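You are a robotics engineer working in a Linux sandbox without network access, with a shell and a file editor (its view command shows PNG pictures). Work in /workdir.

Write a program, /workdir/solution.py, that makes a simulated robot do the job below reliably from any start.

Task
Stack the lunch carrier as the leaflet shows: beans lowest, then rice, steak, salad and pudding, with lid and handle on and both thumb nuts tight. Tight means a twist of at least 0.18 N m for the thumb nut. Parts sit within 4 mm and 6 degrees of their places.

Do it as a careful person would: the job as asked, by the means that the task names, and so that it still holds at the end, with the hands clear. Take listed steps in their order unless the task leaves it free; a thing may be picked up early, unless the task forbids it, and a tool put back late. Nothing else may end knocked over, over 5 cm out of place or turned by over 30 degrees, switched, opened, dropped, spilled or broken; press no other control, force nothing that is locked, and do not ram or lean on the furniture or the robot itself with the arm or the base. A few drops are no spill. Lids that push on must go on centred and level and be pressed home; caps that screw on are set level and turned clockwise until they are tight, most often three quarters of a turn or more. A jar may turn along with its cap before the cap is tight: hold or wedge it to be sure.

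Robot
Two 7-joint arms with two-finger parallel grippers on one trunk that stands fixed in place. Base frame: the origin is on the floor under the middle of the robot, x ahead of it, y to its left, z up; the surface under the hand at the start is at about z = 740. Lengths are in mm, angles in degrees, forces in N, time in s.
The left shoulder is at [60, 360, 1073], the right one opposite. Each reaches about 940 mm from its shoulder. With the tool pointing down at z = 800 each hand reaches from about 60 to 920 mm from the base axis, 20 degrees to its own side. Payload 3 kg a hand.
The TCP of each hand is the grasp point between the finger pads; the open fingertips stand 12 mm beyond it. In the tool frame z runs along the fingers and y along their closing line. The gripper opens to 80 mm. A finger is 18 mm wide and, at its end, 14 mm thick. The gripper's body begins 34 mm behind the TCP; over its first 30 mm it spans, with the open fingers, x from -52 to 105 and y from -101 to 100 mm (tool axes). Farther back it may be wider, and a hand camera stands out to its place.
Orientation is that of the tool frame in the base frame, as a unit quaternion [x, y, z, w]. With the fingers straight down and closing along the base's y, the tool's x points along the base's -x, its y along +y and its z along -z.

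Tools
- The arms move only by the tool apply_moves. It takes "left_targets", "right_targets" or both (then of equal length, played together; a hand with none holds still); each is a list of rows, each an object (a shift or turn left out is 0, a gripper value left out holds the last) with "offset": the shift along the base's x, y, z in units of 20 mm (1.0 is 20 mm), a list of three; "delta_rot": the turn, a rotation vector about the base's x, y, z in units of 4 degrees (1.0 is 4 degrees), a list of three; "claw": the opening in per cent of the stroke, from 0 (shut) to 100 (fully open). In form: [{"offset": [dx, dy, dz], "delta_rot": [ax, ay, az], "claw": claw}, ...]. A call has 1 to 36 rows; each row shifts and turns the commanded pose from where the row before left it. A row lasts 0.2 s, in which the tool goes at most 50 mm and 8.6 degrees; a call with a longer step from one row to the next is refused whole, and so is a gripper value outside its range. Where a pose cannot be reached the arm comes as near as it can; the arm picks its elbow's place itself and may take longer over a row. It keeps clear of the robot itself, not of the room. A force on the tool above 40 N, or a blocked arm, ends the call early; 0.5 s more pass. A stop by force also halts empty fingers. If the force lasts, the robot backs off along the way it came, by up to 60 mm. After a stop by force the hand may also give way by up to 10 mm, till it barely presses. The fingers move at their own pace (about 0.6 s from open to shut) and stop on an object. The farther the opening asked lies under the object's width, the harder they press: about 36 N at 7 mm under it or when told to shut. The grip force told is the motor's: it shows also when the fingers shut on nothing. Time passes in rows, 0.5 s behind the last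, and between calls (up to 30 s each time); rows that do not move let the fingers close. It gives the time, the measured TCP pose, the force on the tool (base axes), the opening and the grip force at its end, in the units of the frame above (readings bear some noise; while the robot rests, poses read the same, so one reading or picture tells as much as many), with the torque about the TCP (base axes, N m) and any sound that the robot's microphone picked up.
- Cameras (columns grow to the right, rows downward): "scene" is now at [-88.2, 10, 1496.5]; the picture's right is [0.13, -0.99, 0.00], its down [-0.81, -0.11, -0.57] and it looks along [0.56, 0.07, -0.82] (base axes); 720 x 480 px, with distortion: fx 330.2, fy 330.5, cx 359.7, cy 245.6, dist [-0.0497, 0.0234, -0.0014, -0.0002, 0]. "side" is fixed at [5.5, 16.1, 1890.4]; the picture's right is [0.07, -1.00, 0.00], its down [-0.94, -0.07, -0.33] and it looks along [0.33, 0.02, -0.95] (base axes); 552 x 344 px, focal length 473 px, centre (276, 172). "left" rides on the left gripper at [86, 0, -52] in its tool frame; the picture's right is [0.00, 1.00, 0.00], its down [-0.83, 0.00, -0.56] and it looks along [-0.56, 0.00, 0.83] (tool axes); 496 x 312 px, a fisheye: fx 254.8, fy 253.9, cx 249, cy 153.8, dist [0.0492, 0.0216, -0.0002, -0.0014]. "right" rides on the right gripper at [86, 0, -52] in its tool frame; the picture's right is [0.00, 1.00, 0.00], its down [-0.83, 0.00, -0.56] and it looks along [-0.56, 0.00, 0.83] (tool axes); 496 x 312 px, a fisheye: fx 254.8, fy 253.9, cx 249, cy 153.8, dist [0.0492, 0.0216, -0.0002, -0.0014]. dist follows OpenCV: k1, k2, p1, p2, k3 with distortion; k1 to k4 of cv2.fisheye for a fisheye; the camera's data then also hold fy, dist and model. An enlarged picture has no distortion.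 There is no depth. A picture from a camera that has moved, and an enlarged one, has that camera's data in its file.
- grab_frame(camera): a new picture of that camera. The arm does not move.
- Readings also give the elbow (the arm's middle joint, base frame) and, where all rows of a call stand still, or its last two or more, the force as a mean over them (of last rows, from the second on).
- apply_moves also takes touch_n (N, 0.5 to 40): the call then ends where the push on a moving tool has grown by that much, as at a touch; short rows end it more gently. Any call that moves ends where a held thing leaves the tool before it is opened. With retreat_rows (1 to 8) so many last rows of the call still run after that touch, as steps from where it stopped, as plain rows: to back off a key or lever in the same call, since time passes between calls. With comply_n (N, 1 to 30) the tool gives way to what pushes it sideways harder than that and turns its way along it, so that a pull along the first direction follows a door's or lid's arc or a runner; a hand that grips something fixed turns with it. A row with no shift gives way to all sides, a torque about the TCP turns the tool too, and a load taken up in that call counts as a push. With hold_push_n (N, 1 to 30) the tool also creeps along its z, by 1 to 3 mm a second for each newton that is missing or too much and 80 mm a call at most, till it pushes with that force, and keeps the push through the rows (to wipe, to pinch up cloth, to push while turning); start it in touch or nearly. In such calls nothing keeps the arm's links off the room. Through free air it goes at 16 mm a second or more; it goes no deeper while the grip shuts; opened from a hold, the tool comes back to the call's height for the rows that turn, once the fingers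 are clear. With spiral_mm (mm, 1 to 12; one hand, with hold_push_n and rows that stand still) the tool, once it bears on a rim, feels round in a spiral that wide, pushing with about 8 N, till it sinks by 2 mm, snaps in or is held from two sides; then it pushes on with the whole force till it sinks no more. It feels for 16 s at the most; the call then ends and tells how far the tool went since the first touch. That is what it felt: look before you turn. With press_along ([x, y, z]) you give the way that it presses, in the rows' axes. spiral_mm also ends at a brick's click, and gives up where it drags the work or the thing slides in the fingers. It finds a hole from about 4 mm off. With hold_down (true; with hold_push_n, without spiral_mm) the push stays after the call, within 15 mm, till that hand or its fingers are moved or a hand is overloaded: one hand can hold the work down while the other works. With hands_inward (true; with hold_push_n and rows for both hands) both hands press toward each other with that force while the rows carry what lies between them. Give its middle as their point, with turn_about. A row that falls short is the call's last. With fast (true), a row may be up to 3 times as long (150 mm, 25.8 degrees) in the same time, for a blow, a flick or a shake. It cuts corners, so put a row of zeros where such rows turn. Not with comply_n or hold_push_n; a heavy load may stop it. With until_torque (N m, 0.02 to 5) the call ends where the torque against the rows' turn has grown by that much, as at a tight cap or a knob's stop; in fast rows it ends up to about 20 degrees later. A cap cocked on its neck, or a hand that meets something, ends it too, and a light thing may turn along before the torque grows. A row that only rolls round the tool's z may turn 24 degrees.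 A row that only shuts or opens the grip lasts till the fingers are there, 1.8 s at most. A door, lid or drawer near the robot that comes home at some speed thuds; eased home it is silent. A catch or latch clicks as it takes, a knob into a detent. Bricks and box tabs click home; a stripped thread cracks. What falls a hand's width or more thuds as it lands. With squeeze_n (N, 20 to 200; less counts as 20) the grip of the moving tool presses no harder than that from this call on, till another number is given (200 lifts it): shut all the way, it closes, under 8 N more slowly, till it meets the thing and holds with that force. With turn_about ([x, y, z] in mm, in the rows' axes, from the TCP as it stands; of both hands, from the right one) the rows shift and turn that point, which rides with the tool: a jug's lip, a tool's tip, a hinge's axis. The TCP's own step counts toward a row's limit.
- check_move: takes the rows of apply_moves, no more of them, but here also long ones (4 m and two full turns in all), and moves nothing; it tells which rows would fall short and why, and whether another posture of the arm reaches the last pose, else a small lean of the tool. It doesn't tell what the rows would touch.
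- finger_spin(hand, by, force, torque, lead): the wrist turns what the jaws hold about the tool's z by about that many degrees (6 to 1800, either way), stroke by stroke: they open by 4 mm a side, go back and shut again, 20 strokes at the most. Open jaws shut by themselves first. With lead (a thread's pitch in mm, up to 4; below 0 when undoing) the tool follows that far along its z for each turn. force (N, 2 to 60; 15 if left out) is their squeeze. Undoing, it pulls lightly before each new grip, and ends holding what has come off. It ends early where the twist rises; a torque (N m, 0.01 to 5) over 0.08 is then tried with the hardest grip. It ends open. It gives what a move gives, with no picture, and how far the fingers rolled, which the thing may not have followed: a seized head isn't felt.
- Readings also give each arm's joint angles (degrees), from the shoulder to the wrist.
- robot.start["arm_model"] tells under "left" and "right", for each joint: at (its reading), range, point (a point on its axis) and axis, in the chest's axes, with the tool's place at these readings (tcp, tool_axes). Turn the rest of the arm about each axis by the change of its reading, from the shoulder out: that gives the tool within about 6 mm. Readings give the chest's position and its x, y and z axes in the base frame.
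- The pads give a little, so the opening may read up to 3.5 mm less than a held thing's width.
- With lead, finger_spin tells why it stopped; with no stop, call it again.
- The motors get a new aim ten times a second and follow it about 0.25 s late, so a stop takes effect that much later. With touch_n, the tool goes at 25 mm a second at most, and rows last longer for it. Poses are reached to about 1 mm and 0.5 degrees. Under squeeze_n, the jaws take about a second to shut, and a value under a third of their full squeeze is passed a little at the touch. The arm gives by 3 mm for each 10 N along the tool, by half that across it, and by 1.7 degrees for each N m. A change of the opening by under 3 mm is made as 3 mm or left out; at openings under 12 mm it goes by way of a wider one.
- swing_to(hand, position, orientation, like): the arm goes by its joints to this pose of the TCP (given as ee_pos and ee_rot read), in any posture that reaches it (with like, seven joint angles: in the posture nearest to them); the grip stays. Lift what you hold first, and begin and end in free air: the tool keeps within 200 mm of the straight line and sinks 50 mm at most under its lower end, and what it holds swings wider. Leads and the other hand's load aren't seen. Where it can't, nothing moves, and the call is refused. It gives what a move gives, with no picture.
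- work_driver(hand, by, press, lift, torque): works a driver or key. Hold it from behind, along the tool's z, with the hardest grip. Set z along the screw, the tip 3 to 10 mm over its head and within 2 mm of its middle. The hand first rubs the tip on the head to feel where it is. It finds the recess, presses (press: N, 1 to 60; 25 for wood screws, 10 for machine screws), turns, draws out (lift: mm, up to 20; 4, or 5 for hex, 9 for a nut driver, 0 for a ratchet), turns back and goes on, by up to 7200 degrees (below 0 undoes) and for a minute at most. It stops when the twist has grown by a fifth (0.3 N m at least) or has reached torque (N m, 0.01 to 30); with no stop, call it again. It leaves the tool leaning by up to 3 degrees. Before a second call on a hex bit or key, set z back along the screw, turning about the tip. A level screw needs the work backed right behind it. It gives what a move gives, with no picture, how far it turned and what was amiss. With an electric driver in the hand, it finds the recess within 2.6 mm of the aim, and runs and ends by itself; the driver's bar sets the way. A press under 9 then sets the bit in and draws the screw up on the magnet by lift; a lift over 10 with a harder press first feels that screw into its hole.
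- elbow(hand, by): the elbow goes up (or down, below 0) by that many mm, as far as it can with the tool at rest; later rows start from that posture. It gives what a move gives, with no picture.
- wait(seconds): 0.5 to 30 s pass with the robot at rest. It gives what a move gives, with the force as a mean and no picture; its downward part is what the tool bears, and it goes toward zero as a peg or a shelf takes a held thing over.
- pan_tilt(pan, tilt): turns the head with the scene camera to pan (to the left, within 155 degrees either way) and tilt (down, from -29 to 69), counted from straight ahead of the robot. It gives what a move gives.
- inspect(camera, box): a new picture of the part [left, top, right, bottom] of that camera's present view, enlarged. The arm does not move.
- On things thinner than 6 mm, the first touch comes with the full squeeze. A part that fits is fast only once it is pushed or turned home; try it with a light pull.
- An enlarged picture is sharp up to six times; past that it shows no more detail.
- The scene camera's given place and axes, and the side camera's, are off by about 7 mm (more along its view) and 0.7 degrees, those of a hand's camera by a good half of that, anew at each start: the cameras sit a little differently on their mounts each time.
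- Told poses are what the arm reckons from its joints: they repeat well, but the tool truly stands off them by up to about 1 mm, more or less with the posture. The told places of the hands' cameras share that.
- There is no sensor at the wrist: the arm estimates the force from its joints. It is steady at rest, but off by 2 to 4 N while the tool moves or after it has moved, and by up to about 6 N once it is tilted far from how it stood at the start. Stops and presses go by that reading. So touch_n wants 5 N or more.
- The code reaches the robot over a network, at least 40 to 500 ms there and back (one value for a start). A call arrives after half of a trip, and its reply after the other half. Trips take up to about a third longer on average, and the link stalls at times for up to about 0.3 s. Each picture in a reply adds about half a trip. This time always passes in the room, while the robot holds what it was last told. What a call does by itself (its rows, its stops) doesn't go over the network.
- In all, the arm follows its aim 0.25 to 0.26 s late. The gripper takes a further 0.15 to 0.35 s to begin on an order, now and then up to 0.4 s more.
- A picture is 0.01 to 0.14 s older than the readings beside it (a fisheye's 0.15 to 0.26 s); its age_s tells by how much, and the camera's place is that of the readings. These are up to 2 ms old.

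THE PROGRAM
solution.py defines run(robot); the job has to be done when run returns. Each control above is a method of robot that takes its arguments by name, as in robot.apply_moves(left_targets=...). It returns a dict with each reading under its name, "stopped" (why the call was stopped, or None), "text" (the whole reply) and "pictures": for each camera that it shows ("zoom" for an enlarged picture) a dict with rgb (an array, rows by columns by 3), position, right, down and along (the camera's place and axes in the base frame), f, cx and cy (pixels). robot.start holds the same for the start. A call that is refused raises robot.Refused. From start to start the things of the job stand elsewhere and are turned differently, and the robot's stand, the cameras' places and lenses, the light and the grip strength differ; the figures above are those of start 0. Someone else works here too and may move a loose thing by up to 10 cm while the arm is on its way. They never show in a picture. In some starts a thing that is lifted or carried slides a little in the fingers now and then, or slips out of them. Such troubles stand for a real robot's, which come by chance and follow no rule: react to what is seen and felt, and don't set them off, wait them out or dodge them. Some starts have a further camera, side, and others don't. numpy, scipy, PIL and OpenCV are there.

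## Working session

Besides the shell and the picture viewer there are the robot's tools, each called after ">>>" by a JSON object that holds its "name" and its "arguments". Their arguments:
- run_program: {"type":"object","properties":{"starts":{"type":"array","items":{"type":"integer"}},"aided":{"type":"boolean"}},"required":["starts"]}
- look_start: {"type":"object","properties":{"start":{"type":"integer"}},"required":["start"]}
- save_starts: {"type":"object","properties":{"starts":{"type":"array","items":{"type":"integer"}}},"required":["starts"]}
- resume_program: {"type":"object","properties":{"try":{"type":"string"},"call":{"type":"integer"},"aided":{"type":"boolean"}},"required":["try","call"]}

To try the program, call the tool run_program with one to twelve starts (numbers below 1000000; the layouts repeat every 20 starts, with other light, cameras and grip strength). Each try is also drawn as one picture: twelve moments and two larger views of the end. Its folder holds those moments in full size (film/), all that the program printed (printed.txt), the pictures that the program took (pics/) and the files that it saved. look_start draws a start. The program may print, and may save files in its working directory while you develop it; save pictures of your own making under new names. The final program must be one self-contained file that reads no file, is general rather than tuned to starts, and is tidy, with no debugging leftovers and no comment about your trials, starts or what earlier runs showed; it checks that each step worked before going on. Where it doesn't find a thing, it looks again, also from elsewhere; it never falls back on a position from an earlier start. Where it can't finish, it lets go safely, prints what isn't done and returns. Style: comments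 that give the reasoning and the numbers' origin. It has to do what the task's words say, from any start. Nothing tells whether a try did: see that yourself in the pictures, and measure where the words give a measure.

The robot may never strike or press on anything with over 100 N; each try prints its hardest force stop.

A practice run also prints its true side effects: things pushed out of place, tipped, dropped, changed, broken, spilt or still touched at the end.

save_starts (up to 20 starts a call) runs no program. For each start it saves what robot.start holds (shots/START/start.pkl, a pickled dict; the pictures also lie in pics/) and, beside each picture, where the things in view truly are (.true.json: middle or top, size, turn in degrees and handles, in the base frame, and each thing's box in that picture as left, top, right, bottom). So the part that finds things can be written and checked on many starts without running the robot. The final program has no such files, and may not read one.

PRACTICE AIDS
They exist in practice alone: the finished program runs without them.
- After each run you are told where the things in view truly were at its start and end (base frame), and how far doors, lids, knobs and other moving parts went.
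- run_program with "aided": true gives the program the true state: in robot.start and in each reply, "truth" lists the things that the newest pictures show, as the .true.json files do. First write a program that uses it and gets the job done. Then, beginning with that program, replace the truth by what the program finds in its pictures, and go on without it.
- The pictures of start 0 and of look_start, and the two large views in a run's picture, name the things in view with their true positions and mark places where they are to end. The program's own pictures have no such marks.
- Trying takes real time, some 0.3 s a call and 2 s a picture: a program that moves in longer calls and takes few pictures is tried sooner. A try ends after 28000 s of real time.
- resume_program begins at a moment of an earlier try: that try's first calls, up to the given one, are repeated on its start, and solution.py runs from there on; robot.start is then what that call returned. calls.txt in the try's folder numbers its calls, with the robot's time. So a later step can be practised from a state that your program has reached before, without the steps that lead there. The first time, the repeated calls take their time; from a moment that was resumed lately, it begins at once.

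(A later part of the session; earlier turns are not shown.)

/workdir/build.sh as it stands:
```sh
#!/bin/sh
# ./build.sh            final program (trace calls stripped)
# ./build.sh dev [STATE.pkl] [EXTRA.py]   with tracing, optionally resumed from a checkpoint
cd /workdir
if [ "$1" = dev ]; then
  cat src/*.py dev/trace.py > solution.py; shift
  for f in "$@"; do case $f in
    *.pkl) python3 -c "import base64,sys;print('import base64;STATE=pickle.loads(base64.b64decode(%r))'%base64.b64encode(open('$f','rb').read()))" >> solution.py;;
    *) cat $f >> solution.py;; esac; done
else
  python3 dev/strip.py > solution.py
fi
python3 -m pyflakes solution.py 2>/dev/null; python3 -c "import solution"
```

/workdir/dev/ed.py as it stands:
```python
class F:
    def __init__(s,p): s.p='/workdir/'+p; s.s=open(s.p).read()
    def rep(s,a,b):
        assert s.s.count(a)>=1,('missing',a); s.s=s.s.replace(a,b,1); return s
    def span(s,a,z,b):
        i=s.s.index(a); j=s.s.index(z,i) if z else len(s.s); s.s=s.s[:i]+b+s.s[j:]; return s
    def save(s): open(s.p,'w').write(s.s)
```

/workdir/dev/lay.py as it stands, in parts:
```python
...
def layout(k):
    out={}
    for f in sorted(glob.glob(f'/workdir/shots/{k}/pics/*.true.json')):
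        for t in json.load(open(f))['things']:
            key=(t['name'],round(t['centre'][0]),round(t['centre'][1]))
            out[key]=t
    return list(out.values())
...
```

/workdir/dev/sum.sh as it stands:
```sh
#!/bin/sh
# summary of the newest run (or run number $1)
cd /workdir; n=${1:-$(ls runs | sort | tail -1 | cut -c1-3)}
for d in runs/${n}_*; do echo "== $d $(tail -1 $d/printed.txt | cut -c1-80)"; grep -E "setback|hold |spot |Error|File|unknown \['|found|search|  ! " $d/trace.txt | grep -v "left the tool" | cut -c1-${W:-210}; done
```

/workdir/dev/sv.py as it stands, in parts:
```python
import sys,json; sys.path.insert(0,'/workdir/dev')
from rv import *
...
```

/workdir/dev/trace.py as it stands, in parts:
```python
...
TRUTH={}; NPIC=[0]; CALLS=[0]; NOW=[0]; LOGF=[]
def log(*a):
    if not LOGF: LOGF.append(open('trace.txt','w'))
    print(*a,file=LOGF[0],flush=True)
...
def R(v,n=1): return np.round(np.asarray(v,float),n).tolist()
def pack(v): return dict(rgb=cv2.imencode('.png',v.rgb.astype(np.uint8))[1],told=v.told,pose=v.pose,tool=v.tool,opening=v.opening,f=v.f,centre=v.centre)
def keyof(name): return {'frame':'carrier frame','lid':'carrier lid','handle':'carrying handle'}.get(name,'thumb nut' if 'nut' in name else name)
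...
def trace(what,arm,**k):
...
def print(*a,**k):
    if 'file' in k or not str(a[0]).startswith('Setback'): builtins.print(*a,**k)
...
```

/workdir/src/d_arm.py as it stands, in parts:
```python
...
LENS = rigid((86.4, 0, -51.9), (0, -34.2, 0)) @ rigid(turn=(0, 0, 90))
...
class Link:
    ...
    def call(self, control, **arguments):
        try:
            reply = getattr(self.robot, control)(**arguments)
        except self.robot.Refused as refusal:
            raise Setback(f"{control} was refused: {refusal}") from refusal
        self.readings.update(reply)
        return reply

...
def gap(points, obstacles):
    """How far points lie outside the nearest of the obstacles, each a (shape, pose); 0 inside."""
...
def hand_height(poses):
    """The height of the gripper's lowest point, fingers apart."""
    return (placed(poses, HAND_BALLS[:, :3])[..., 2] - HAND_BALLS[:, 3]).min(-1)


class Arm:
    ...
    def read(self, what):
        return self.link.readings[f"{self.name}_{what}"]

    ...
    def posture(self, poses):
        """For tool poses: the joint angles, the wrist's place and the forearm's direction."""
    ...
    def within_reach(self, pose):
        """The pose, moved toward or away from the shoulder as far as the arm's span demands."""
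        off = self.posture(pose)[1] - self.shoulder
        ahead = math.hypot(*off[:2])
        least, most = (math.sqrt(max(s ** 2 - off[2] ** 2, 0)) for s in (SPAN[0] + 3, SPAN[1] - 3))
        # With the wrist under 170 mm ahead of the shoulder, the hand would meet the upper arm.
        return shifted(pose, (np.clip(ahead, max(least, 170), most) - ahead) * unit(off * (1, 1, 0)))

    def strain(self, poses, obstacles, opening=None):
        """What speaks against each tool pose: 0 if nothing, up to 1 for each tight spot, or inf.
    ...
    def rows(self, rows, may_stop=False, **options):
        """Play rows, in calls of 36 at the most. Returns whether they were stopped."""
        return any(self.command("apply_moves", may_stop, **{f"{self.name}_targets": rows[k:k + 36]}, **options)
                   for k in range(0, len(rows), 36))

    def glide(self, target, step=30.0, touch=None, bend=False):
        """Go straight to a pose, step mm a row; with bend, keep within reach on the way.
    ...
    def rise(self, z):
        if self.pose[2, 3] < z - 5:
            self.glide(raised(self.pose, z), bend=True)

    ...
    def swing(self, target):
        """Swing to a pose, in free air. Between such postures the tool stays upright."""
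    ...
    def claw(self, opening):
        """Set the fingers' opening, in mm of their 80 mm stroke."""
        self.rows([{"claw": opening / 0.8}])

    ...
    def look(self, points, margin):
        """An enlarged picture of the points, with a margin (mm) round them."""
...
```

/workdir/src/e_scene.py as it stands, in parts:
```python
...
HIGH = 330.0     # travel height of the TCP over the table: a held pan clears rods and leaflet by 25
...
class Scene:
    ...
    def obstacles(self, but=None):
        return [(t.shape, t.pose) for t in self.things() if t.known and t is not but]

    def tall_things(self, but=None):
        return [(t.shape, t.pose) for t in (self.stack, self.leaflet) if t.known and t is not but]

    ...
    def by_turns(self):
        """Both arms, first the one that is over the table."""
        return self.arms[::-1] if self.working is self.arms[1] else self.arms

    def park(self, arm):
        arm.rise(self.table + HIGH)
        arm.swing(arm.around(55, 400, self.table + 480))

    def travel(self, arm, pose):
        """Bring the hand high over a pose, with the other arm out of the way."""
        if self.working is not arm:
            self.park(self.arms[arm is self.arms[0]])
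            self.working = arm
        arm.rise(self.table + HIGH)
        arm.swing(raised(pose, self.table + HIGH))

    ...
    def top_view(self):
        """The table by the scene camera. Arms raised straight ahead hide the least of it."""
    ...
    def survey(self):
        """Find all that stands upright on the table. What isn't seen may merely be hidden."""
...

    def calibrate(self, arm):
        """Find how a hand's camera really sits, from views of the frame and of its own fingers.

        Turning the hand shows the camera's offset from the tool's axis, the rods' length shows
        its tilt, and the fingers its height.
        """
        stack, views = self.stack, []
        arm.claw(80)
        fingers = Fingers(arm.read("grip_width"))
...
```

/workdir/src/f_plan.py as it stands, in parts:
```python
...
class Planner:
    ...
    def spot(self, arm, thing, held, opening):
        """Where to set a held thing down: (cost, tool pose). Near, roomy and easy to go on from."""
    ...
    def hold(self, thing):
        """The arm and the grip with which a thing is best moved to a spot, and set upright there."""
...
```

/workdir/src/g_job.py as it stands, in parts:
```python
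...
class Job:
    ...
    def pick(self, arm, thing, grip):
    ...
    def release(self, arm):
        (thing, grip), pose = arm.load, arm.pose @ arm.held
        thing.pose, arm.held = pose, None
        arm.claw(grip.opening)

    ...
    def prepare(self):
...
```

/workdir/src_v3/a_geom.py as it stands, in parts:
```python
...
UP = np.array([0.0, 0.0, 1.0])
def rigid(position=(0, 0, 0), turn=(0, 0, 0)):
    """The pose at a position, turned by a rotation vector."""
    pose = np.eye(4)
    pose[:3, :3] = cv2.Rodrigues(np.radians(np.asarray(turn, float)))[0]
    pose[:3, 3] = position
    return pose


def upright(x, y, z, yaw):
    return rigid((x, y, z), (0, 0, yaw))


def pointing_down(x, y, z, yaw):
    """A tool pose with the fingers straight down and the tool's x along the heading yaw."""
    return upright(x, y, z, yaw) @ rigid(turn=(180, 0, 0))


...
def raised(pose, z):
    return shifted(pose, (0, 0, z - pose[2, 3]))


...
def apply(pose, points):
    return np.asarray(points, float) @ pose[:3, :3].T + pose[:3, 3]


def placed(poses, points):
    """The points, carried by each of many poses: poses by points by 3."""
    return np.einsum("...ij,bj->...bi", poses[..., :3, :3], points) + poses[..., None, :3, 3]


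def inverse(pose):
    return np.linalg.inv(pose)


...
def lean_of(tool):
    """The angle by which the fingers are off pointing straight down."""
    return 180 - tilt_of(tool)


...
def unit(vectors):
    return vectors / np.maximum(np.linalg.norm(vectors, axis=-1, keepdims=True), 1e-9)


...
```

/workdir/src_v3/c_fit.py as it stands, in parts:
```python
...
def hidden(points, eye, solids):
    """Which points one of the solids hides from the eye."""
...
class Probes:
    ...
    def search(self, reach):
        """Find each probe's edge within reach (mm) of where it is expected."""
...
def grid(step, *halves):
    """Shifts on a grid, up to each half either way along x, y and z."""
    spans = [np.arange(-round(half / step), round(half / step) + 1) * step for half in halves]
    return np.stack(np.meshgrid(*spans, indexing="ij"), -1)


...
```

```bash
cd /workdir; W=200 dev/sum.sh
```

```text
== runs/023_start12 Not done: first thumb nut, second thumb nut, tightening
41 t91.5 hold l bean pan lean 0 width 4.3 cost 0.56
53 t113.7 spot l at [500.0, 325.0, 738.59] lean 0.39 tilt 0.0
58 t124.2 hold r salad pan lean 0 width 4.3 cost 0.91
72 t154.1 spot r at [350.0, 275.0, 738.59] lean 0.13 tilt 0.0
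77 t164.8 hold r second thumb nut lean 30 width 26.5 cost 3.63
91 t190.4 spot r at [375.0, -300.0, 738.59] lean 30.25 tilt 0.0
   ! 366 t591.6 apply_moves  ['left hand out of reach, approached as far as the arm can: row 2 (row 2: the arm would meet the other arm; short by 17.0 mm and 0.0 degrees)']
   ! 368 t593.0 apply_moves  ['left hand out of reach, approached as far as the arm can: row 1 (row 1: the arm would meet the other arm; short by 29.0 mm and 0.0 degrees)']
   ! 370 t594.4 apply_moves  ['left hand out of reach, approached as far as the arm can: row 1 (row 1: the arm would meet the other arm; short by 4.0 mm and 0.0 degrees)']
   ! 371 t595.3 apply_moves  ['left hand out of reach, approached as far as the arm can: row 1 (row 1: the arm would meet the other arm; short by 5.0 mm and 0.0 degrees)']
373 t598.7 setback the fingers shut to 0.0 mm on the first thumb nut  
   ! 397 t646.2 apply_moves  ['left hand out of reach, approached as far as the arm can: row 2 (row 2: the arm would meet the other arm; short by 3.0 mm and 0.0 degrees)']
   ! 399 t647.6 apply_moves  ['left hand out of reach, approached as far as the arm can: row 1 (row 1: the arm would meet the other arm; short by 28.0 mm and 0.0 degrees)']
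   ! 401 t649.0 apply_moves  ['left hand out of reach, approached as far as the arm can: row 1 (row 1: the arm would meet the other arm; short by 4.0 mm and 0.0 degrees)']
   ! 402 t649.9 apply_moves  ['left hand out of reach, approached as far as the arm can: row 1 (row 1: the arm would meet the other arm; short by 5.0 mm and 0.0 degrees)']
404 t653.3 setback the fingers shut to 0.0 mm on the first thumb nut  
   ! 428 t706.6 apply_moves  ['left hand out of reach, approached as far as the arm can: row 3 (row 3: the arm would meet the other arm; short by 18.0 mm and 0.0 degrees)']
   ! 430 t708.0 apply_moves  ['left hand out of reach, approached as far as the arm can: row 1 (row 1: the arm would meet the other arm; short by 29.0 mm and 0.0 degrees)']
   ! 432 t709.4 apply_moves  ['left hand out of reach, approached as far as the arm can: row 1 (row 1: the arm would meet the other arm; short by 5.0 mm and 0.0 degrees)']
   ! 433 t710.4 apply_moves  ['left hand out of reach, approached as far as the arm can: row 1 (row 1: the arm would meet the other arm; short by 5.0 mm and 0.0 degrees)']
435 t714.1 setback the fingers shut to 0.0 mm on the first thumb nut  
== runs/023_start15 Not done: first thumb nut, second thumb nut, tightening
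40 t85.9 hold l first thumb nut lean 10 width 26.5 cost 2.68
51 t108.6 spot l at [475.0, -100.0, 739.47] lean 8.74 tilt 0.0
164 t283.7 setback the steak pan slipped out of the fingers  at [590.0, -171.0, 803.0] stack [375.0, -257.0] LANDED [([590.0, -167.0, 761.0], 0, -69.0)] 
284 t473.2 setback the pudding pan slipped out of the fingers  at [609.0, -147.0, 800.0] stack [375.0, -258.0] LANDED [([613.0, -142.0, 761.0], 0, 139.0)] 
   ! 435 t692.7 wait  ['heard: thud']
434 t690.1 setback the first thumb nut slipped out of the fingers  at [442.0, -119.0, 1005.0] stack [374.0, -258.0] LANDED [([500.0, -36.0, 747.0], 180, 34.0), ([538.0, -525.0, 747.0], 0, 179.0)] 
514 t783.6 setback the first thumb nut sticks on the rods  
515 t785.0 spot l at [500.0, -25.0, 739.47] lean 0.84 tilt 0.0
517 t789.8 setback the first thumb nut slipped out of the fingers  at [500.0, -25.0, 748.0] stack [375.0, -257.0] LANDED [([475.0, -32.0, 747.0], 180, 96.0), ([538.0, -525.0, 747.0], 0, 179.0)] 
565 t864.2 setback the first thumb nut is not in its place  
649 t969.0 setback the first thumb nut sticks on the rods  
== runs/023_start21 Not done: second thumb nut, tightening
293 t484.9 setback the handle slipped out of the fingers  at [641.0, -230.0, 801.0] stack [505.0, -51.0] LANDED [([636.0, -261.0, 762.0], 0, -117.0)] 
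364 t611.8 setback the first thumb nut slipped out of the fingers  at [367.0, -91.0, 796.0] stack [505.0, -51.0] LANDED [([352.0, -81.0, 753.0], 90, -120.0), ([397.0, -479.0, 747.0], 0, -83.0)] 
551 t916.1 setback the second thumb nut is not where it was  
576 t965.5 setback the second thumb nut is not where it was  
600 t1011.2 setback the second thumb nut is not where it was  
== runs/023_start22 Not done: first thumb nut, second thumb nut, tightening
58 t112.5 setback the bean pan is not where it was  
203 t338.8 setback the salad pan slipped out of the fingers  at [356.0, 391.0, 800.0] stack [455.0, 100.0] LANDED [([367.0, 390.0, 761.0], 0, 79.0)] 
383 t597.4 setback the first thumb nut slipped out of the fingers  at [342.0, -261.0, 799.0] stack [454.0, 100.0] LANDED [([274.0, -285.0, 747.0], 0, 128.0), ([316.0, -377.0, 747.0], 0, 79.0)] 
397 t612.2 hold r first thumb nut lean 30 width 26.5 cost 2.83
409 t651.2 spot r at [400.0, -250.0, 739.53] lean 30.67 tilt 0.0
411 t655.0 setback the first thumb nut slipped out of the fingers  at [401.0, -251.0, 763.0] stack [454.0, 100.0] LANDED [([393.0, -212.0, 747.0], 180, -100.0), ([316.0, -377.0, 747.0], 0, 79.0)] 
471 t742.5 setback the first thumb nut is not in its place  
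545 t844.2 setback the first thumb nut sticks on the rods  
546 t845.6 spot l at [425.0, -275.0, 739.53] lean 5.15 tilt 0.0
611 t928.3 setback the first thumb nut sticks on the rods  
== runs/023_start23 Done.
130 t200.3 setback the steak pan is not where it was  
== runs/023_start24 Done.
== runs/023_start5 Not done: second thumb nut, tightening
38 t97.4 hold l bean pan lean 0 width 4.3 cost 3.41
49 t123.5 spot l at [400.0, -50.0, 738.49] lean 0.79 tilt 0.0
339 t676.5 setback the first thumb nut slipped out of the fingers  at [504.0, 95.0, 799.0] stack [323.0, 114.0] LANDED [([501.0, 67.0, 747.0], 0, -71.0), ([301.0, -42.0, 747.0], 0, -106.0)] 
532 t1046.8 setback the second thumb nut slipped out of the fingers  at [501.0, 69.0, 936.0] stack [322.0, 114.0] LANDED [([548.0, -115.0, 747.0], 180, -140.0), ([272.0, 64.0, 972.0], 0, 127.0)] 
579 t1142.7 setback the second thumb nut is not in its place  
604 t1198.0 setback the second thumb nut is not where it was  
619 t1239.8 setback the frame is not where it was  
== runs/023_start8 Done.
40 t81.9 hold r second thumb nut lean 30 width 26.5 cost 2.12
53 t106.7 spot r at [400.0, -250.0, 738.91] lean 31.31 tilt 0.0
```

```bash
cd /workdir; cat > dev/tw.py <<'E'
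import sys,re
for run in sys.argv[1:]:
    print('==',run); o=''
    for l in open(f'/workdir/runs/{run}/trace.txt'):
        w=l.split()
        if len(w)<3: continue
        if w[2]=='idle':
            v=eval(l[l.index('['):]); import numpy as np; o+=f"\n{w[3]} idle {np.mean(v):.2f}~{np.std(v):.2f}:"
        elif w[2]=='twist': o+=' %d'%round(100*float(w[w.index('twist',3)+1]))
        elif w[2]=='along': o+='(%.0f%s)'%(float(w[-1]),'' if 'tilt 0 handle' in l else ' T'+re.search(r'tilt (\d+)',l).group(1) if 'tilt' in l else '')
        elif w[2]=='nut' and 'idle' in o:
            m=re.search(r'frame (\S+) tilt (\d+) handle (\d+)',l); o+=' |%s|'%(m.group(1)+'h'+m.group(3) if m else '')
    print(o)
E
python3 dev/tw.py 023_start8 023_start23 023_start24; grep -E " nut . | round " runs/023_start24/trace.txt | sed -n '1,24p' | sed -E 's/first thumb nut //; s/hole [0-9.]+ //; s/tilt [0-9./]+ \|//' | cut -c1-170
```

```text
== 023_start8

l idle 0.08~0.07: |-92.0h0| -7 4 13(0) -8 6 0 0 1 -3 0 1 -7 |-92.0h0| -6 -1 9 -10 1 -11 -2 -4 -4 4 -1 0 |-92.0h0| -5 2 -14 -11 -9 -3 11(0) -1 0 9 0 3 |-92.0h0| 8 2 4 0 25(-2) 4 10 26(0) 13(0) -2 9 23(0) |-92.0h1| -18 8 35(3) 6 -1 -2 5 32(2) 18(0) 13(0) -6 34(0) |-93.0h1| -23 9 41(3)
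r idle -0.10~0.07: |-93.0h1| 14(0) 8 17(0) 10 7 -9 7 14(-2) 18(-2) 6 7 10 |-94.0h0| 13(2) 7 17(0) 23(0) 2 14(0) 19(0) 8 5 12(0) 17(2) 12(2) |-94.0h0| -7 12(2) 35(2) 22(2) 0 -3 13(2) 42(2)
l idle 0.06~0.08: |-96.0h0| -29 19(0) 48(2)
== 023_start23

l idle 0.07~0.05: |113.0h0| -2 3 -6 -3 0 -5 4 -1 -3 -1 5 2 |113.0h0| 5 4 10 5 0 -3 9 4 6 2 -1 -1 |114.0h0| -5 -3 -3 -2 11(0) 9 1 13(0) 10 1 -3 11(0) |114.0h0| 10 20(0) 19(0) 32(0) 29(0) 40(0)
l idle 0.09~0.05: |113.0h0| -3 -7 -4 -5 -2 -4 1 2 -5 5 2 7 |113.0h0| -1 5 1 0 5 7 3 11(0) 11(0) 12(0) 13(0) 19(0) |113.0h0| -2 5 6 15(0) 12(0) 8 4 12(0) 25(0) 10(0) -10 48(2)
l idle 0.04~0.07: |112.0h0| 27(0) 29(0) 34(0) 44(2)
== 023_start24

l idle 0.05~0.07: |-96.0h0| 9 8 -7 4 -10 -10 0 4 -3 -7 0 5 |-96.0h0| 2 -4 -7 -4 -9 -1 5 -7 3 3 -5 3 |-96.0h0| 4 -3 5 -3 5 11(2) 11(3) 27(0) 4 8 14(0) 2 |-96.0h0| 14(0) 1 16(0) 28(3) 19(-3) 26(2) 30(3) 31(0) 27(0) 17(2) 25(0) 43(0)
r idle -0.05~0.06: |-97.0h1| 12(0) 5 9 11(0) -4 11(0) 3 -5 11(0) -1 2 12(0) |-97.0h0| 16(2) 7 1 9 6 5 19(2) 3 7 11(0) 17(0) 15(2) |-97.0h0| 1 15(0) 7 4 21(-2) 28(0) -6 20(4) |-101.0h0| -11 12(0) 43(6 T1)
l idle 0.03~0.06: |-107.0h0| 1 16(2) 40(3 T1)
343 t541.7 round r share 0.93 err [-1.5, 0.1, -0.6]  tilt 0.3/0 
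347 t546.5 nut r share 0.92 err [-1.2, 0.3, -0.9]   frame -97.0 tilt 0 handle 0 nuts [(-120.0, 971.0)] over 6.57 off [0.48, -1.56]
354 t557.3 nut r share 0.94 err [-1.7, 0.1, -0.3]   frame -97.0 tilt 0 handle 0 nuts [(120.0, 970.0)] over 6.14 off [-0.06, 0.27]
361 t569.0 nut r share 0.93 err [-1.4, 0.4, -0.4]   frame -97.0 tilt 0 handle 0 nuts [(0.0, 970.0)] over 5.99 off [-0.04, -0.64]
368 t579.5 nut r share 0.89 err [-1.7, 0.1, -0.9]   frame -97.0 tilt 0 handle 0 nuts [(-120.0, 970.0)] over 5.53 off [0.34, 0.03]
375 t590.1 nut r share 0.87 err [-1.8, 0.2, 0.0]   frame -97.0 tilt 0 handle 0 nuts [(119.0, 969.0)] over 5.43 off [-0.11, 0.33]
382 t600.3 nut r share 0.86 err [-1.6, 0.2, -0.4]   frame -97.0 tilt 0 handle 0 nuts [(7.0, 969.0)] over 5.05 off [0.54, 0.24]
389 t611.9 nut r share 0.80 err [-1.0, 0.1, -0.6]   frame -97.0 tilt 0 handle 0 nuts [(-113.0, 969.0)] over 4.81 off [-0.81, -0.2]
396 t622.0 nut r share 0.86 err [-0.6, -0.3, -0.0]   frame -97.0 tilt 0 handle 0 nuts [(127.0, 968.0)] over 4.39 off [0.9, 0.68]
403 t632.4 nut r share 0.88 err [-0.9, -0.1, -0.3]   frame -97.0 tilt 0 handle 0 nuts [(7.0, 968.0)] over 4.15 off [-0.45, -0.95]
413 t649.2 round r share 0.87 err [-1.5, -0.4, -0.3]  tilt 0.4/0 
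417 t654.3 nut r share 0.84 err [-1.0, -0.1, -0.8]   frame -97.0 tilt 0 handle 0 nuts [(-114.0, 968.0)] over 3.62 off [-0.52, -0.72]
424 t664.7 nut r share 0.84 err [-1.1, -0.0, -0.1]   frame -97.0 tilt 0 handle 0 nuts [(127.0, 967.0)] over 3.28 off [0.34, -0.19]
431 t675.3 nut r share 0.84 err [-0.7, -0.2, -0.3]   frame -97.0 tilt 0 handle 0 nuts [(7.0, 967.0)] over 3.12 off [0.28, -0.33]
438 t686.2 nut r share 0.90 err [-1.5, -0.0, -0.8]   frame -97.0 tilt 0 handle 0 nuts [(-114.0, 967.0)] over 2.63 off [-0.09, -0.19]
445 t696.5 nut r share 0.87 err [-1.9, -0.3, 0.1]   frame -97.0 tilt 0 handle 0 nuts [(126.0, 966.0)] over 2.53 off [0.01, 0.55]
452 t707.2 nut r share 0.82 err [-0.7, -0.2, -0.3]   frame -97.0 tilt 0 handle 0 nuts [(6.0, 966.0)] over 2.15 off [-0.0, 0.23]
459 t717.7 nut r share 0.83 err [-0.9, -0.2, -0.8]   frame -97.0 tilt 0 handle 0 nuts [(-115.0, 966.0)] over 1.64 off [-0.17, -0.1]
507 t787.2 round l second thumb nut share 0.98 err [1.2, 1.7, -0.1]  tilt 0.2/0 
511 t792.0 nut l second thumb nut share 0.87 err [-0.2, 1.2, -1.4]   frame -97.0 tilt 0 handle 0 nuts [(126.0, 965.0), (-23.0, 971.0)] over 6.04 off [0.49, -1.45]
518 t802.4 nut l second thumb nut share 0.85 err [-0.5, 1.3, -0.5]   frame -97.0 tilt 0 handle 0 nuts [(126.0, 965.0), (-143.0, 970.0)] over 5.93 off [0.4, 0.06]
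525 t812.4 nut l second thumb nut share 0.88 err [-0.1, 1.4, -0.8]   frame -97.0 tilt 0 handle 0 nuts [(126.0, 965.0), (97.0, 970.0)] over 5.58 off [0.0, -0.51]
532 t824.4 nut l second thumb nut share 0.87 err [-0.6, 0.3, -1.2]   frame -97.0 tilt 0 handle 0 nuts [(126.0, 965.0), (-23.0, 970.0)] over 5.2 off [0.2, 0.35]
539 t834.7 nut l second thumb nut share 0.90 err [-0.7, 0.4, -0.6]   frame -97.0 tilt 0 handle 0 nuts [(126.0, 965.0), (-143.0, 969.0)] over 4.78 off [0.07, 0.09]
```

```bash
cd /workdir; awk '/ idle /{f=1} f' runs/023_start8/trace.txt | grep -E " twist | along | nut " | python3 -c "
import sys,re
o=''
for l in sys.stdin:
    w=l.split()
    if w[2]=='twist': o+=' %d/w%s/y%s'%(round(100*float(w[w.index('twist',3)+1])),w[w.index('w')+1],w[w.index('yaw')+1])
    else:
        m=re.search(r'frame (\S+) tilt.*nuts (\[.*?\])',l); 
        if m: o+=('\n' if w[2]=='nut' else '')+' <%s %s>'%(m.group(1)[:-2],','.join(str(int(a)) for a,b in eval(m.group(2))))
print('\n'.join(o.split('\n')[4:]))"; grep -m1 " twist " runs/023_start8/trace.txt;  grep -m1 " twist " runs/023_start23/trace.txt;  grep -m1 " twist " runs/023_start24/trace.txt
```

```text
 <-92 -7,52> 8/w26.4/y137 2/w26.4/y127 4/w26.4/y118 0/w26.4/y107 25/w26.4/y97 <-92 -7,2> 4/w26.4/y87 10/w26.4/y77 26/w26.4/y67 <-92 -7,-27> 13/w26.4/y57 <-92 -7,-37> -2/w26.4/y48 9/w26.4/y38 23/w26.4/y28 <-92 -7,-66>
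 <-92 -7,-66> -18/w24.8/y137 8/w25.1/y130 35/w26.4/y121 <-93 -6,-66> 6/w26.7/y111 -1/w26.0/y100 -2/w24.8/y90 5/w25.1/y87 32/w26.0/y78 <-93 -6,-66> 18/w26.7/y68 <-93 -7,-66> 13/w26.4/y57 <-93 -7,-66> -6/w24.8/y47 34/w25.4/y38 <-93 -7,-66>
 <-93 -7,-66> -23/w25.1/y137 9/w25.1/y133 41/w26.0/y123 <-93 -8,-66>
 <-93 -8,-66> 14/w25.1/y-43 <-93 -17,-66> 8/w25.1/y-53 17/w25.1/y-63 <-93 -37,-66> 10/w25.1/y-73 7/w25.1/y-83 -9/w25.1/y-93 7/w25.1/y-103 14/w25.1/y-113 <-94 -86,-65> 18/w25.1/y-123 <-94 -96,-66> 6/w25.1/y-133 7/w25.1/y-143 10/w25.1/y-153
 <-94 -126,-66> 13/w26.4/y-43 <-94 -136,-66> 7/w26.4/y-53 17/w26.4/y-63 <-94 -156,-66> 23/w26.4/y-73 <-94 -166,-66> 2/w26.4/y-83 14/w26.4/y-93 <-94 174,-66> 19/w26.4/y-103 <-94 164,-66> 8/w26.4/y-113 5/w26.4/y-123 12/w26.4/y-133 <-94 134,-66> 17/w26.4/y-143 <-94 124,-66> 12/w26.4/y-153 <-94 114,-66>
 <-94 114,-66> -7/w25.1/y-43 12/w24.8/y-50 <-95 114,-65> 35/w26.0/y-60 <-95 113,-65> 22/w26.7/y-70 <-95 113,-65> 0/w26.4/y-80 -3/w25.1/y-91 13/w25.1/y-97 <-95 112,-66> 42/w26.4/y-107 <-96 113,-65>
 <-96 113,-65> -29/w25.1/y134 19/w25.1/y131 <-96 113,-65> 48/w26.0/y121 <-96 113,-66>
671 t958.6 twist l F [3.3, 0.5, 0.0] T 0.01 w 26.4 g 33.0 z 980.0 yaw 138 twist -0.07 offset 0.08
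697 t928.5 twist l F [2.2, 0.4, 2.5] T 0.05 w 26.6 g 31.6 z 979.8 yaw 163 twist -0.02 offset 0.07
653 t1009.0 twist l F [-2.6, -1.1, 1.2] T 0.14 w 24.7 g 41.7 z 979.4 yaw 134 twist 0.09 offset 0.05
```

```bash
cd /workdir; cat > dev/tw2.py <<'E'
import sys,re
o=''; on=False
for l in open(f'/workdir/runs/{sys.argv[1]}/trace.txt'):
    w=l.split()
    if len(w)<3: continue
    if w[2]=='idle': on=True; o+='\nIDLE '+w[3]
    if not on: continue
    if w[2]=='twist': o+=' %d'%(round(100*float(w[w.index('twist',3)+1])))
    elif w[2] in('nut','along'):
        m=re.search(r'frame (\S+) tilt.*nuts (\[.*?\])',l)
        if m: o+=('\n' if w[2]=='nut' else '')+'<%s %s>'%(m.group(1)[:-2],','.join(str(int(a)) for a,b in eval(m.group(2))))
print(o)
E
python3 dev/tw2.py 023_start23; python3 dev/tw2.py 023_start24; for r in 8 23 24; do grep " stroke " runs/023_start$r/trace.txt | awk '{for(i=1;i<=NF;i++) if($i=="T") printf "%s ", $(i+1)}'; echo; done
```

```text
IDLE l
<113 53,52> -2 3 -6 -3 0 -5 4 -1 -3 -1 5 2
<113 53,-68> 5 4 10 5 0 -3 9 4 6 2 -1 -1
<114 53,171> -5 -3 -3 -2 11<114 53,121> 9 1 13<114 53,92> 10 1 -3 11<114 53,52>
<114 53,52> 10 20<114 53,32> 19<113 53,23> 32<113 53,13> 29<113 53,4> 40<113 53,-6>
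IDLE l
<113 53,-6> -3 -7 -4 -5 -2 -4 1 2 -5 5 2 7
<113 -67,-6> -1 5 1 0 5 7 3 11<113 -133,-6> 11<113 -143,-6> 12<113 -153,-6> 13<113 -162,-6> 19<113 -172,-6>
<113 -172,-6> -2 5 6 15<113 148,-6> 12<113 138,-6> 8 4 12<113 108,-7> 25<113 100,-7> 10<113 100,-7> -10 48<112 101,-6>
IDLE l
<112 101,-6> 27<112 101,-15> 29<112 101,-25> 34<112 101,-35> 44<112 101,-45>

IDLE l
<-96 125,-143> 9 8 -7 4 -10 -10 0 4 -3 -7 0 5
<-96 125,97> 2 -4 -7 -4 -9 -1 5 -7 3 3 -5 3
<-96 125,-23> 4 -3 5 -3 5 11<-96 125,-82> 11<-96 125,-92> 27<-96 125,-102> 4 8 14<-96 125,-132> 2
<-96 125,-137> 14<-96 125,-146> 1 16<-96 125,-166> 28<-96 125,-176> 19<-96 125,174> 26<-96 125,163> 30<-97 126,155> 31<-97 126,145> 27<-97 126,135> 17<-97 126,125> 25<-97 126,115> 43<-97 126,105>
IDLE r
<-97 126,105> 12<-97 118,107> 5 9 11<-97 88,107> -4 11<-97 68,107> 3 -5 11<-97 39,107> -1 2 12<-97 9,107>
<-97 9,107> 16<-97 -1,107> 7 1 9 6 5 19<-97 -61,107> 3 7 11<-97 -91,106> 17<-97 -101,106> 15<-97 -111,106>
<-97 -111,106> 1 15<-97 -117,106> 7 4 21<-97 -147,106> 28<-97 -157,106> -6 20<-101 -156,107>
<-101 -156,107> -11 12<-101 -156,107> 43<-107 -157,106>
IDLE l
<-107 -157,106> 1 16<-107 -157,106> 40<-113 -157,104>
-0.15 -0.03 -0.16 -0.08 -0.07 -0.17 -0.04 -0.13 -0.06 -0.1 -0.15 -0.06 -0.2 -0.07 -0.1 -0.12 0.03 0.15 0.0 0.07 0.12 -0.04 0.2 0.06 -0.09 0.15 0.17 -0.03 0.09 0.09 -0.05 -0.02 
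0.0 0.11 0.04 0.11 0.02 0.25 0.11 -0.01 0.08 0.04 0.05 -0.02 0.14 0.14 0.18 0.11 0.17 -0.02 0.06 0.13 0.17 0.06 0.0 0.14 0.14 0.02 0.09 0.13 0.04 0.12 0.0 -0.02 
-0.07 -0.04 -0.16 -0.06 0.04 0.01 0.01 -0.04 -0.06 -0.03 -0.05 -0.02 -0.15 -0.07 -0.01 -0.02 0.16 0.0 0.0 0.1 0.06 -0.04 0.1 0.03 0.15 0.13 0.1 0.04 -0.01 0.01 0.09 -0.03 
```

```bash
cd /workdir; cat > /tmp/e3.py <<'E'
import sys; sys.path.insert(0,'/workdir/dev')
from ed import F
f=F('src/e_scene.py')
f.rep('''    def calibrate(self, arm):''','''    def viewpoints(self, arm, place):
        """Up to three high poses from which a hand's camera sees a place from different sides."""
        poses = np.array([arm.within_reach(pointing_down(*place[:2], self.table + HIGH, yaw) @ rigid((70, 0, 0)))
                          for yaw in range(0, 360, 30)])
        eyes, (x, y, z) = (poses @ LENS)[:, :3, 3], (placed(inverse(poses), [place])[:, 0] - LENS[:3, 3]).T
        # The camera sees from straight below itself to its own fingers, 50 degrees on.
        good = (np.abs(np.degrees(np.arctan2(-x, z)) - 27) < 15) & (np.abs(y) < 0.5 * z)
        good &= np.isfinite(arm.strain(poses, self.tall_things()))
        for shape, pose in self.tall_things():
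            if gap(place, [(shape, pose)]) > 0:
                good &= ~hidden(apply(inverse(pose), eyes), apply(inverse(pose), place), shape.bulk)
        poses = sorted(poses[good], key=lambda pose: arm.posture(pose)[0][6])
        return [poses[k] for k in sorted({round(t * (len(poses) - 1)) for t in (0.1, 0.5, 0.9)} if poses else [])]

    def views_of(self, place, margin):
        """Pictures of a place from several sides, by the hand that has the best view of it."""
        arm, poses = max(((arm, self.viewpoints(arm, place)) for arm in self.by_turns()), key=lambda o: len(o[1]))
        views = []
        for pose in poses:
            self.travel(arm, pose)
            arm.claw(80)
            views.append(arm.look(np.array([place]), margin))
        return views

    def calibrate(self, arm):''')
f.save()
E
python3 /tmp/e3.py; cat > dev/x_drop.py <<'E'
def tilted(arm,x,y,z,lean,roll=0):
    out=unit(np.array([x,y,0.])-arm.shoulder*(1,1,0)); h=math.degrees(math.atan2(out[1],out[0]))
    return rigid((x,y,z),np.cross(UP,out)*lean)@pointing_down(0,0,0,h+180+roll)
def truth_of(job,name,near):
    job.scene.link.call('grab_frame',camera='scene')
    T=[t for t in TRUTH['now'] if t['name']==keyof(name)]
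    return min(T,key=lambda t:np.linalg.norm(np.array(t['centre'])-near)) if T else None
def drop(job,part,z,lean,roll=0):
    s=job.scene; arm,grip=job.planner.hold(part); job.pick(arm,part,grip)
    tool=job.planner.spot(arm,part,arm.held,grip.opening)[1]; x,y=(tool@arm.held)[:2,3]
    arm.rise(s.table+HIGH); arm.swing(tilted(arm,x,y,s.table+HIGH,0,roll))
    p=tilted(arm,x,y,s.table+HIGH,lean,roll); arm.swing(p)
    if np.isfinite(arm.strain(raised(p,s.table+z)[None],s.tall_things())[0]): arm.glide(raised(arm.pose,s.table+z))
    job.release(arm); arm.claw(80); part.known=False; s.link.call('wait',seconds=2)
    arm.rise(s.table+HIGH); arm.swing(tilted(arm,x,y,s.table+HIGH,0,roll))
    return np.array([x,y,750])
E
cat > dev/x_d1.py <<'E'
def _run(robot):
    job=Job(robot); job.prepare(); s=job.scene; rng=np.random.default_rng(int(abs(s.stack.pose[0,3])))
    P=list(s.loose); n=0
    for part in [P[7],P[8],P[6],P[5],P[4],P[3],P[1]]:
        try:
            lean=rng.uniform(70,110) if 'nut' not in part.name else rng.uniform(60,90)
            near=drop(job,part,rng.uniform(140,200),lean,rng.choice([0,0,90]))
            top=s.top_view(); t=truth_of(job,part.name,near); log('DROP',part.name,round(lean),t and (t['centre'],t['tilt'],t['yaw']))
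            if t is None: continue
            V=s.views_of(np.array(t['centre']),60 if 'nut' in part.name else 125); n+=1
            part.pose=upright(*t['centre'][:2],740,t['yaw']); part.known=True
            import copy; top.fields={}; top.tone=None; top.tints=None; top.rgb=cv2.imencode('.png',top.rgb.astype(np.uint8))[1]
            pickle.dump(dict(name=part.name,t=t,views=[pack(v) for v in V],top=vars(top),table=s.table,truth=TRUTH['now']),open(f'drop{n}.pkl','wb'))
        except Setback as e:
            log('setback',e)
            for a in s.arms:
                if a.held is not None: job.release(a)
E
cat > dev/x_d2.py <<'E'
def _run(robot):
    job=Job(robot); s=job.scene; s.survey(); arm=s.arms[1]
    spots=grid(25,150,200,0).reshape(-1,3)+(500,-350,745); x,y,_=spots[gap(spots,s.obstacles()).argmax()]; log('spot',x,y,gap(spots,s.obstacles()).max())
    arm.claw(27)
    # side views of the right hand by the left one
    s.travel(arm,pointing_down(520,-120,1100,180)); arm.swing(pointing_down(520,-120,1100,180)); L=s.arms[0]
    L.swing(pointing_down(520,330,1150,90)); L.swing(pointing_down(520,330,1150,90)@rigid(turn=(0,-50,0))); L.rows([{}])
    v=L.look(apply(arm.pose,[(0,0,-90)]),170); pickle.dump(dict(v=pack(v),other=arm.pose),open('side.pkl','wb'))
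    L.swing(pointing_down(520,330,1150,90)); s.park(L)
    for lean,roll in((45,0),(55,0),(65,0),(75,0),(25,180),(32,180),(40,180)):
        s.travel(arm,tilted(arm,x,y,1000,0,roll)); p=tilted(arm,x,y,s.table+HIGH,lean,roll); arm.swing(p); arm.glide(raised(p,830))
        arm.glide(raised(p,735),3,7); log('lean',lean,roll,'z',arm.pose[2,3]-740,'model',arm.pose[2,3]-hand_height(arm.pose),arm.link.readings['stopped'],arm.read('wrist_torque'),arm.read('force'),R(lean_of(arm.pose)))
        arm.glide(raised(arm.pose,850)); arm.rise(s.table+HIGH); arm.swing(tilted(arm,x,y,s.table+HIGH,0,roll))
E
python3 - <<'E'
import sys; sys.path.insert(0,'/workdir/dev')
from lay import layout
import numpy as np
for k in range(20):
    L=layout(k); P=np.array([t['centre'][:2] for t in L if 'nut' not in t['name']])
    g=np.array([(x,y) for x in range(400,651,25) for y in range(-500,-150,25)]); d=np.linalg.norm(g[:,None]-P,axis=2).min(1); print(k,g[d.argmax()],round(d.max()),end='; ')
E
./build.sh dev dev/x_drop.py dev/x_d1.py
```

```text
0 [ 650 -500] 272; 1 [ 400 -500] 175; 2 [ 400 -500] 285; 3 [ 400 -500] 244; 4 [ 650 -500] 274; 5 [ 650 -175] 269; 6 [ 400 -500] 326; 7 [ 400 -500] 312; 8 [ 650 -500] 256; 9 [ 400 -500] 274; 10 [ 400 -500] 214; 11 [ 400 -475] 245; 12 [ 650 -400] 182; 13 [ 475 -225] 200; 14 [ 400 -500] 240; 15 [ 400 -500] 204; 16 [ 400 -500] 331; 17 [ 400 -500] 393; 18 [ 400 -500] 313; 19 [ 650 -500] 333; 
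```

>>> {"name": "run_program", "arguments": {"starts": [0,9,16,19], "aided": true}}

```text
start 0: the program ran to its end; ended at 493 s after 231 calls; force stops 0; side effects: marmita nut1 is still touched; marmita rice was dropped, not set down; marmita pudding was dropped, not set down; marmita nut1 was dropped, not set down; picture: runs/024_start0/film.png
truly, at the start (base frame, mm): carrier frame middle [333.0, -20.0, 862.0], turned 167.0 degrees; bean pan middle [538.0, 467.0, 761.0], turned -79.0 degrees; rice pan middle [569.0, -10.0, 761.0], turned -19.0 degrees; steak pan middle [335.0, 202.0, 761.0], turned -61.0 degrees; salad pan middle [376.0, 444.0, 761.0], turned -52.0 degrees; pudding pan middle [549.0, 235.0, 761.0], turned -45.0 degrees; carrier lid middle [627.0, -229.0, 752.0], turned 118.0 degrees; carrying handle middle [378.0, -421.0, 762.0], turned -16.0 degrees; thumb nut middle [432.0, -205.0, 747.0], turned 55.0 degrees; thumb nut middle [344.0, -229.0, 747.0], turned -172.0 degrees; carrier leaflet middle [780.0, 422.0, 873.0], turned -88.0 degrees
truly, at the end (base frame, mm): carrier frame middle [333.0, -20.0, 862.0], turned 167.0 degrees; bean pan middle [538.0, 467.0, 761.0], turned -79.0 degrees; rice pan middle [420.0, 136.0, 761.0], turned 47.0 degrees; steak pan middle [326.0, 215.0, 761.0], turned -70.0 degrees; salad pan middle [355.0, 474.0, 761.0], turned -62.0 degrees; pudding pan middle [357.0, 467.0, 801.0], turned 163.0 degrees; carrier lid middle [627.0, -150.0, 752.0], turned 123.0 degrees; carrying handle middle [342.0, -316.0, 762.0], turned 11.0 degrees; thumb nut middle [389.0, -245.0, 747.0], turned -139.0 degrees; thumb nut middle [64.0, -186.0, 753.0], turned -130.0 degrees

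start 9: the program ran to its end; ended at 675 s after 338 calls; force stops 0; side effects: marmita handle on the floor; marmita nut0 on the floor; marmita nut1 was dropped, not set down; marmita handle was dropped, not set down; marmita rice was dropped, not set down; marmita pudding was dropped, not set down; picture: runs/024_start9/film.png
truly, at the start (base frame, mm): carrier frame middle [688.0, 52.0, 862.0], turned 177.0 degrees; bean pan middle [649.0, 512.0, 761.0], turned -42.0 degrees; rice pan middle [786.0, -130.0, 761.0], turned 112.0 degrees; steak pan middle [567.0, 283.0, 761.0], turned -96.0 degrees; salad pan middle [459.0, 502.0, 761.0], turned 72.0 degrees; pudding pan middle [724.0, 259.0, 761.0], turned -75.0 degrees; carrier lid middle [778.0, -388.0, 752.0], turned 128.0 degrees; carrying handle middle [477.0, -237.0, 762.0], turned 169.0 degrees; thumb nut middle [508.0, -24.0, 747.0], turned -165.0 degrees; thumb nut middle [603.0, -182.0, 747.0], turned -41.0 degrees; carrier leaflet middle [923.0, 409.0, 873.0], turned -90.0 degrees
truly, at the end (base frame, mm): carrier frame middle [688.0, 52.0, 862.0], turned 177.0 degrees; bean pan middle [649.0, 512.0, 761.0], turned -42.0 degrees; rice pan middle [508.0, -206.0, 761.0], turned 159.0 degrees; steak pan middle [580.0, 281.0, 761.0], turned -99.0 degrees; salad pan middle [435.0, 488.0, 761.0], turned -30.0 degrees; pudding pan middle [487.0, 313.0, 782.0], turned 109.0 degrees; carrier lid middle [779.0, -389.0, 752.0], turned 128.0 degrees; carrying handle middle [766.0, -361.0, 10.0], turned -165.0 degrees; thumb nut middle [416.0, 117.0, 7.0], turned -9.0 degrees; thumb nut middle [732.0, -384.0, 757.0], turned 19.0 degrees

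start 16: the program ran to its end; ended at 651 s after 322 calls; force stops 0; side effects: marmita salad was dropped, not set down; marmita nut1 was dropped, not set down; marmita nut0 was dropped, not set down; marmita handle was dropped, not set down; marmita pudding was dropped, not set down; marmita rice was dropped, not set down; picture: runs/024_start16/film.png
truly, at the start (base frame, mm): carrier frame middle [490.0, 163.0, 862.0], turned -178.0 degrees; bean pan middle [530.0, 520.0, 761.0], turned -58.0 degrees; rice pan middle [655.0, 48.0, 761.0], turned 82.0 degrees; steak pan middle [370.0, 342.0, 761.0], turned -71.0 degrees; salad pan middle [372.0, 551.0, 761.0], turned -37.0 degrees; pudding pan middle [530.0, 340.0, 761.0], turned -60.0 degrees; carrier lid middle [638.0, -270.0, 752.0], turned -180.0 degrees; carrying handle middle [470.0, -57.0, 762.0], turned 4.0 degrees; thumb nut middle [330.0, -203.0, 747.0], turned 126.0 degrees; thumb nut middle [360.0, 96.0, 747.0], turned -26.0 degrees; carrier leaflet middle [771.0, 469.0, 873.0], turned -84.0 degrees
truly, at the end (base frame, mm): carrier frame middle [487.0, 163.0, 862.0], turned -176.0 degrees; bean pan middle [530.0, 520.0, 761.0], turned -58.0 degrees; rice pan middle [504.0, 198.0, 793.0], turned 47.0 degrees; steak pan middle [370.0, 342.0, 761.0], turned -71.0 degrees; salad pan middle [255.0, 584.0, 761.0], turned -44.0 degrees; pudding pan middle [480.0, 275.0, 762.0], turned 28.0 degrees; carrier lid middle [638.0, -271.0, 752.0], turned -179.0 degrees; carrying handle middle [458.0, -31.0, 762.0], turned 137.0 degrees; thumb nut middle [612.0, 212.0, 747.0], turned -35.0 degrees; thumb nut middle [251.0, -141.0, 747.0], turned -20.0 degrees

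start 19: the program ran to its end; ended at 537 s after 336 calls; force stops 0; side effects: marmita salad on the floor; marmita nut0 on the floor; marmita nut1 is still touched; marmita nut1 was dropped, not set down; marmita lid was dropped, not set down; marmita rice was dropped, not set down; picture: runs/024_start19/film.png
truly, at the start (base frame, mm): carrier frame middle [487.0, 124.0, 862.0], turned -90.0 degrees; bean pan middle [612.0, 551.0, 761.0], turned -92.0 degrees; rice pan middle [738.0, 90.0, 761.0], turned 115.0 degrees; steak pan middle [379.0, 314.0, 761.0], turned 105.0 degrees; salad pan middle [425.0, 579.0, 761.0], turned -84.0 degrees; pudding pan middle [587.0, 344.0, 761.0], turned -72.0 degrees; carrier lid middle [486.0, -210.0, 752.0], turned -78.0 degrees; carrying handle middle [340.0, 30.0, 762.0], turned -70.0 degrees; thumb nut middle [468.0, -11.0, 747.0], turned -6.0 degrees; thumb nut middle [349.0, -231.0, 747.0], turned -98.0 degrees; carrier leaflet middle [807.0, 538.0, 873.0], turned -84.0 degrees
truly, at the end (base frame, mm): carrier frame middle [488.0, 126.0, 862.0], turned -92.0 degrees; bean pan middle [612.0, 551.0, 761.0], turned -92.0 degrees; rice pan middle [334.0, 234.0, 783.0], turned -81.0 degrees; steak pan middle [374.0, 319.0, 761.0], turned 106.0 degrees; salad pan middle [399.0, -75.0, 21.0], turned 140.0 degrees; pudding pan middle [478.0, 356.0, 761.0], turned 56.0 degrees; carrier lid middle [318.0, -37.0, 767.0], turned 27.0 degrees; carrying handle middle [375.0, -3.0, 750.0], turned -138.0 degrees; thumb nut middle [552.0, -885.0, 13.0], turned -98.0 degrees; thumb nut middle [90.0, 93.0, 147.0], turned 45.0 degrees
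```

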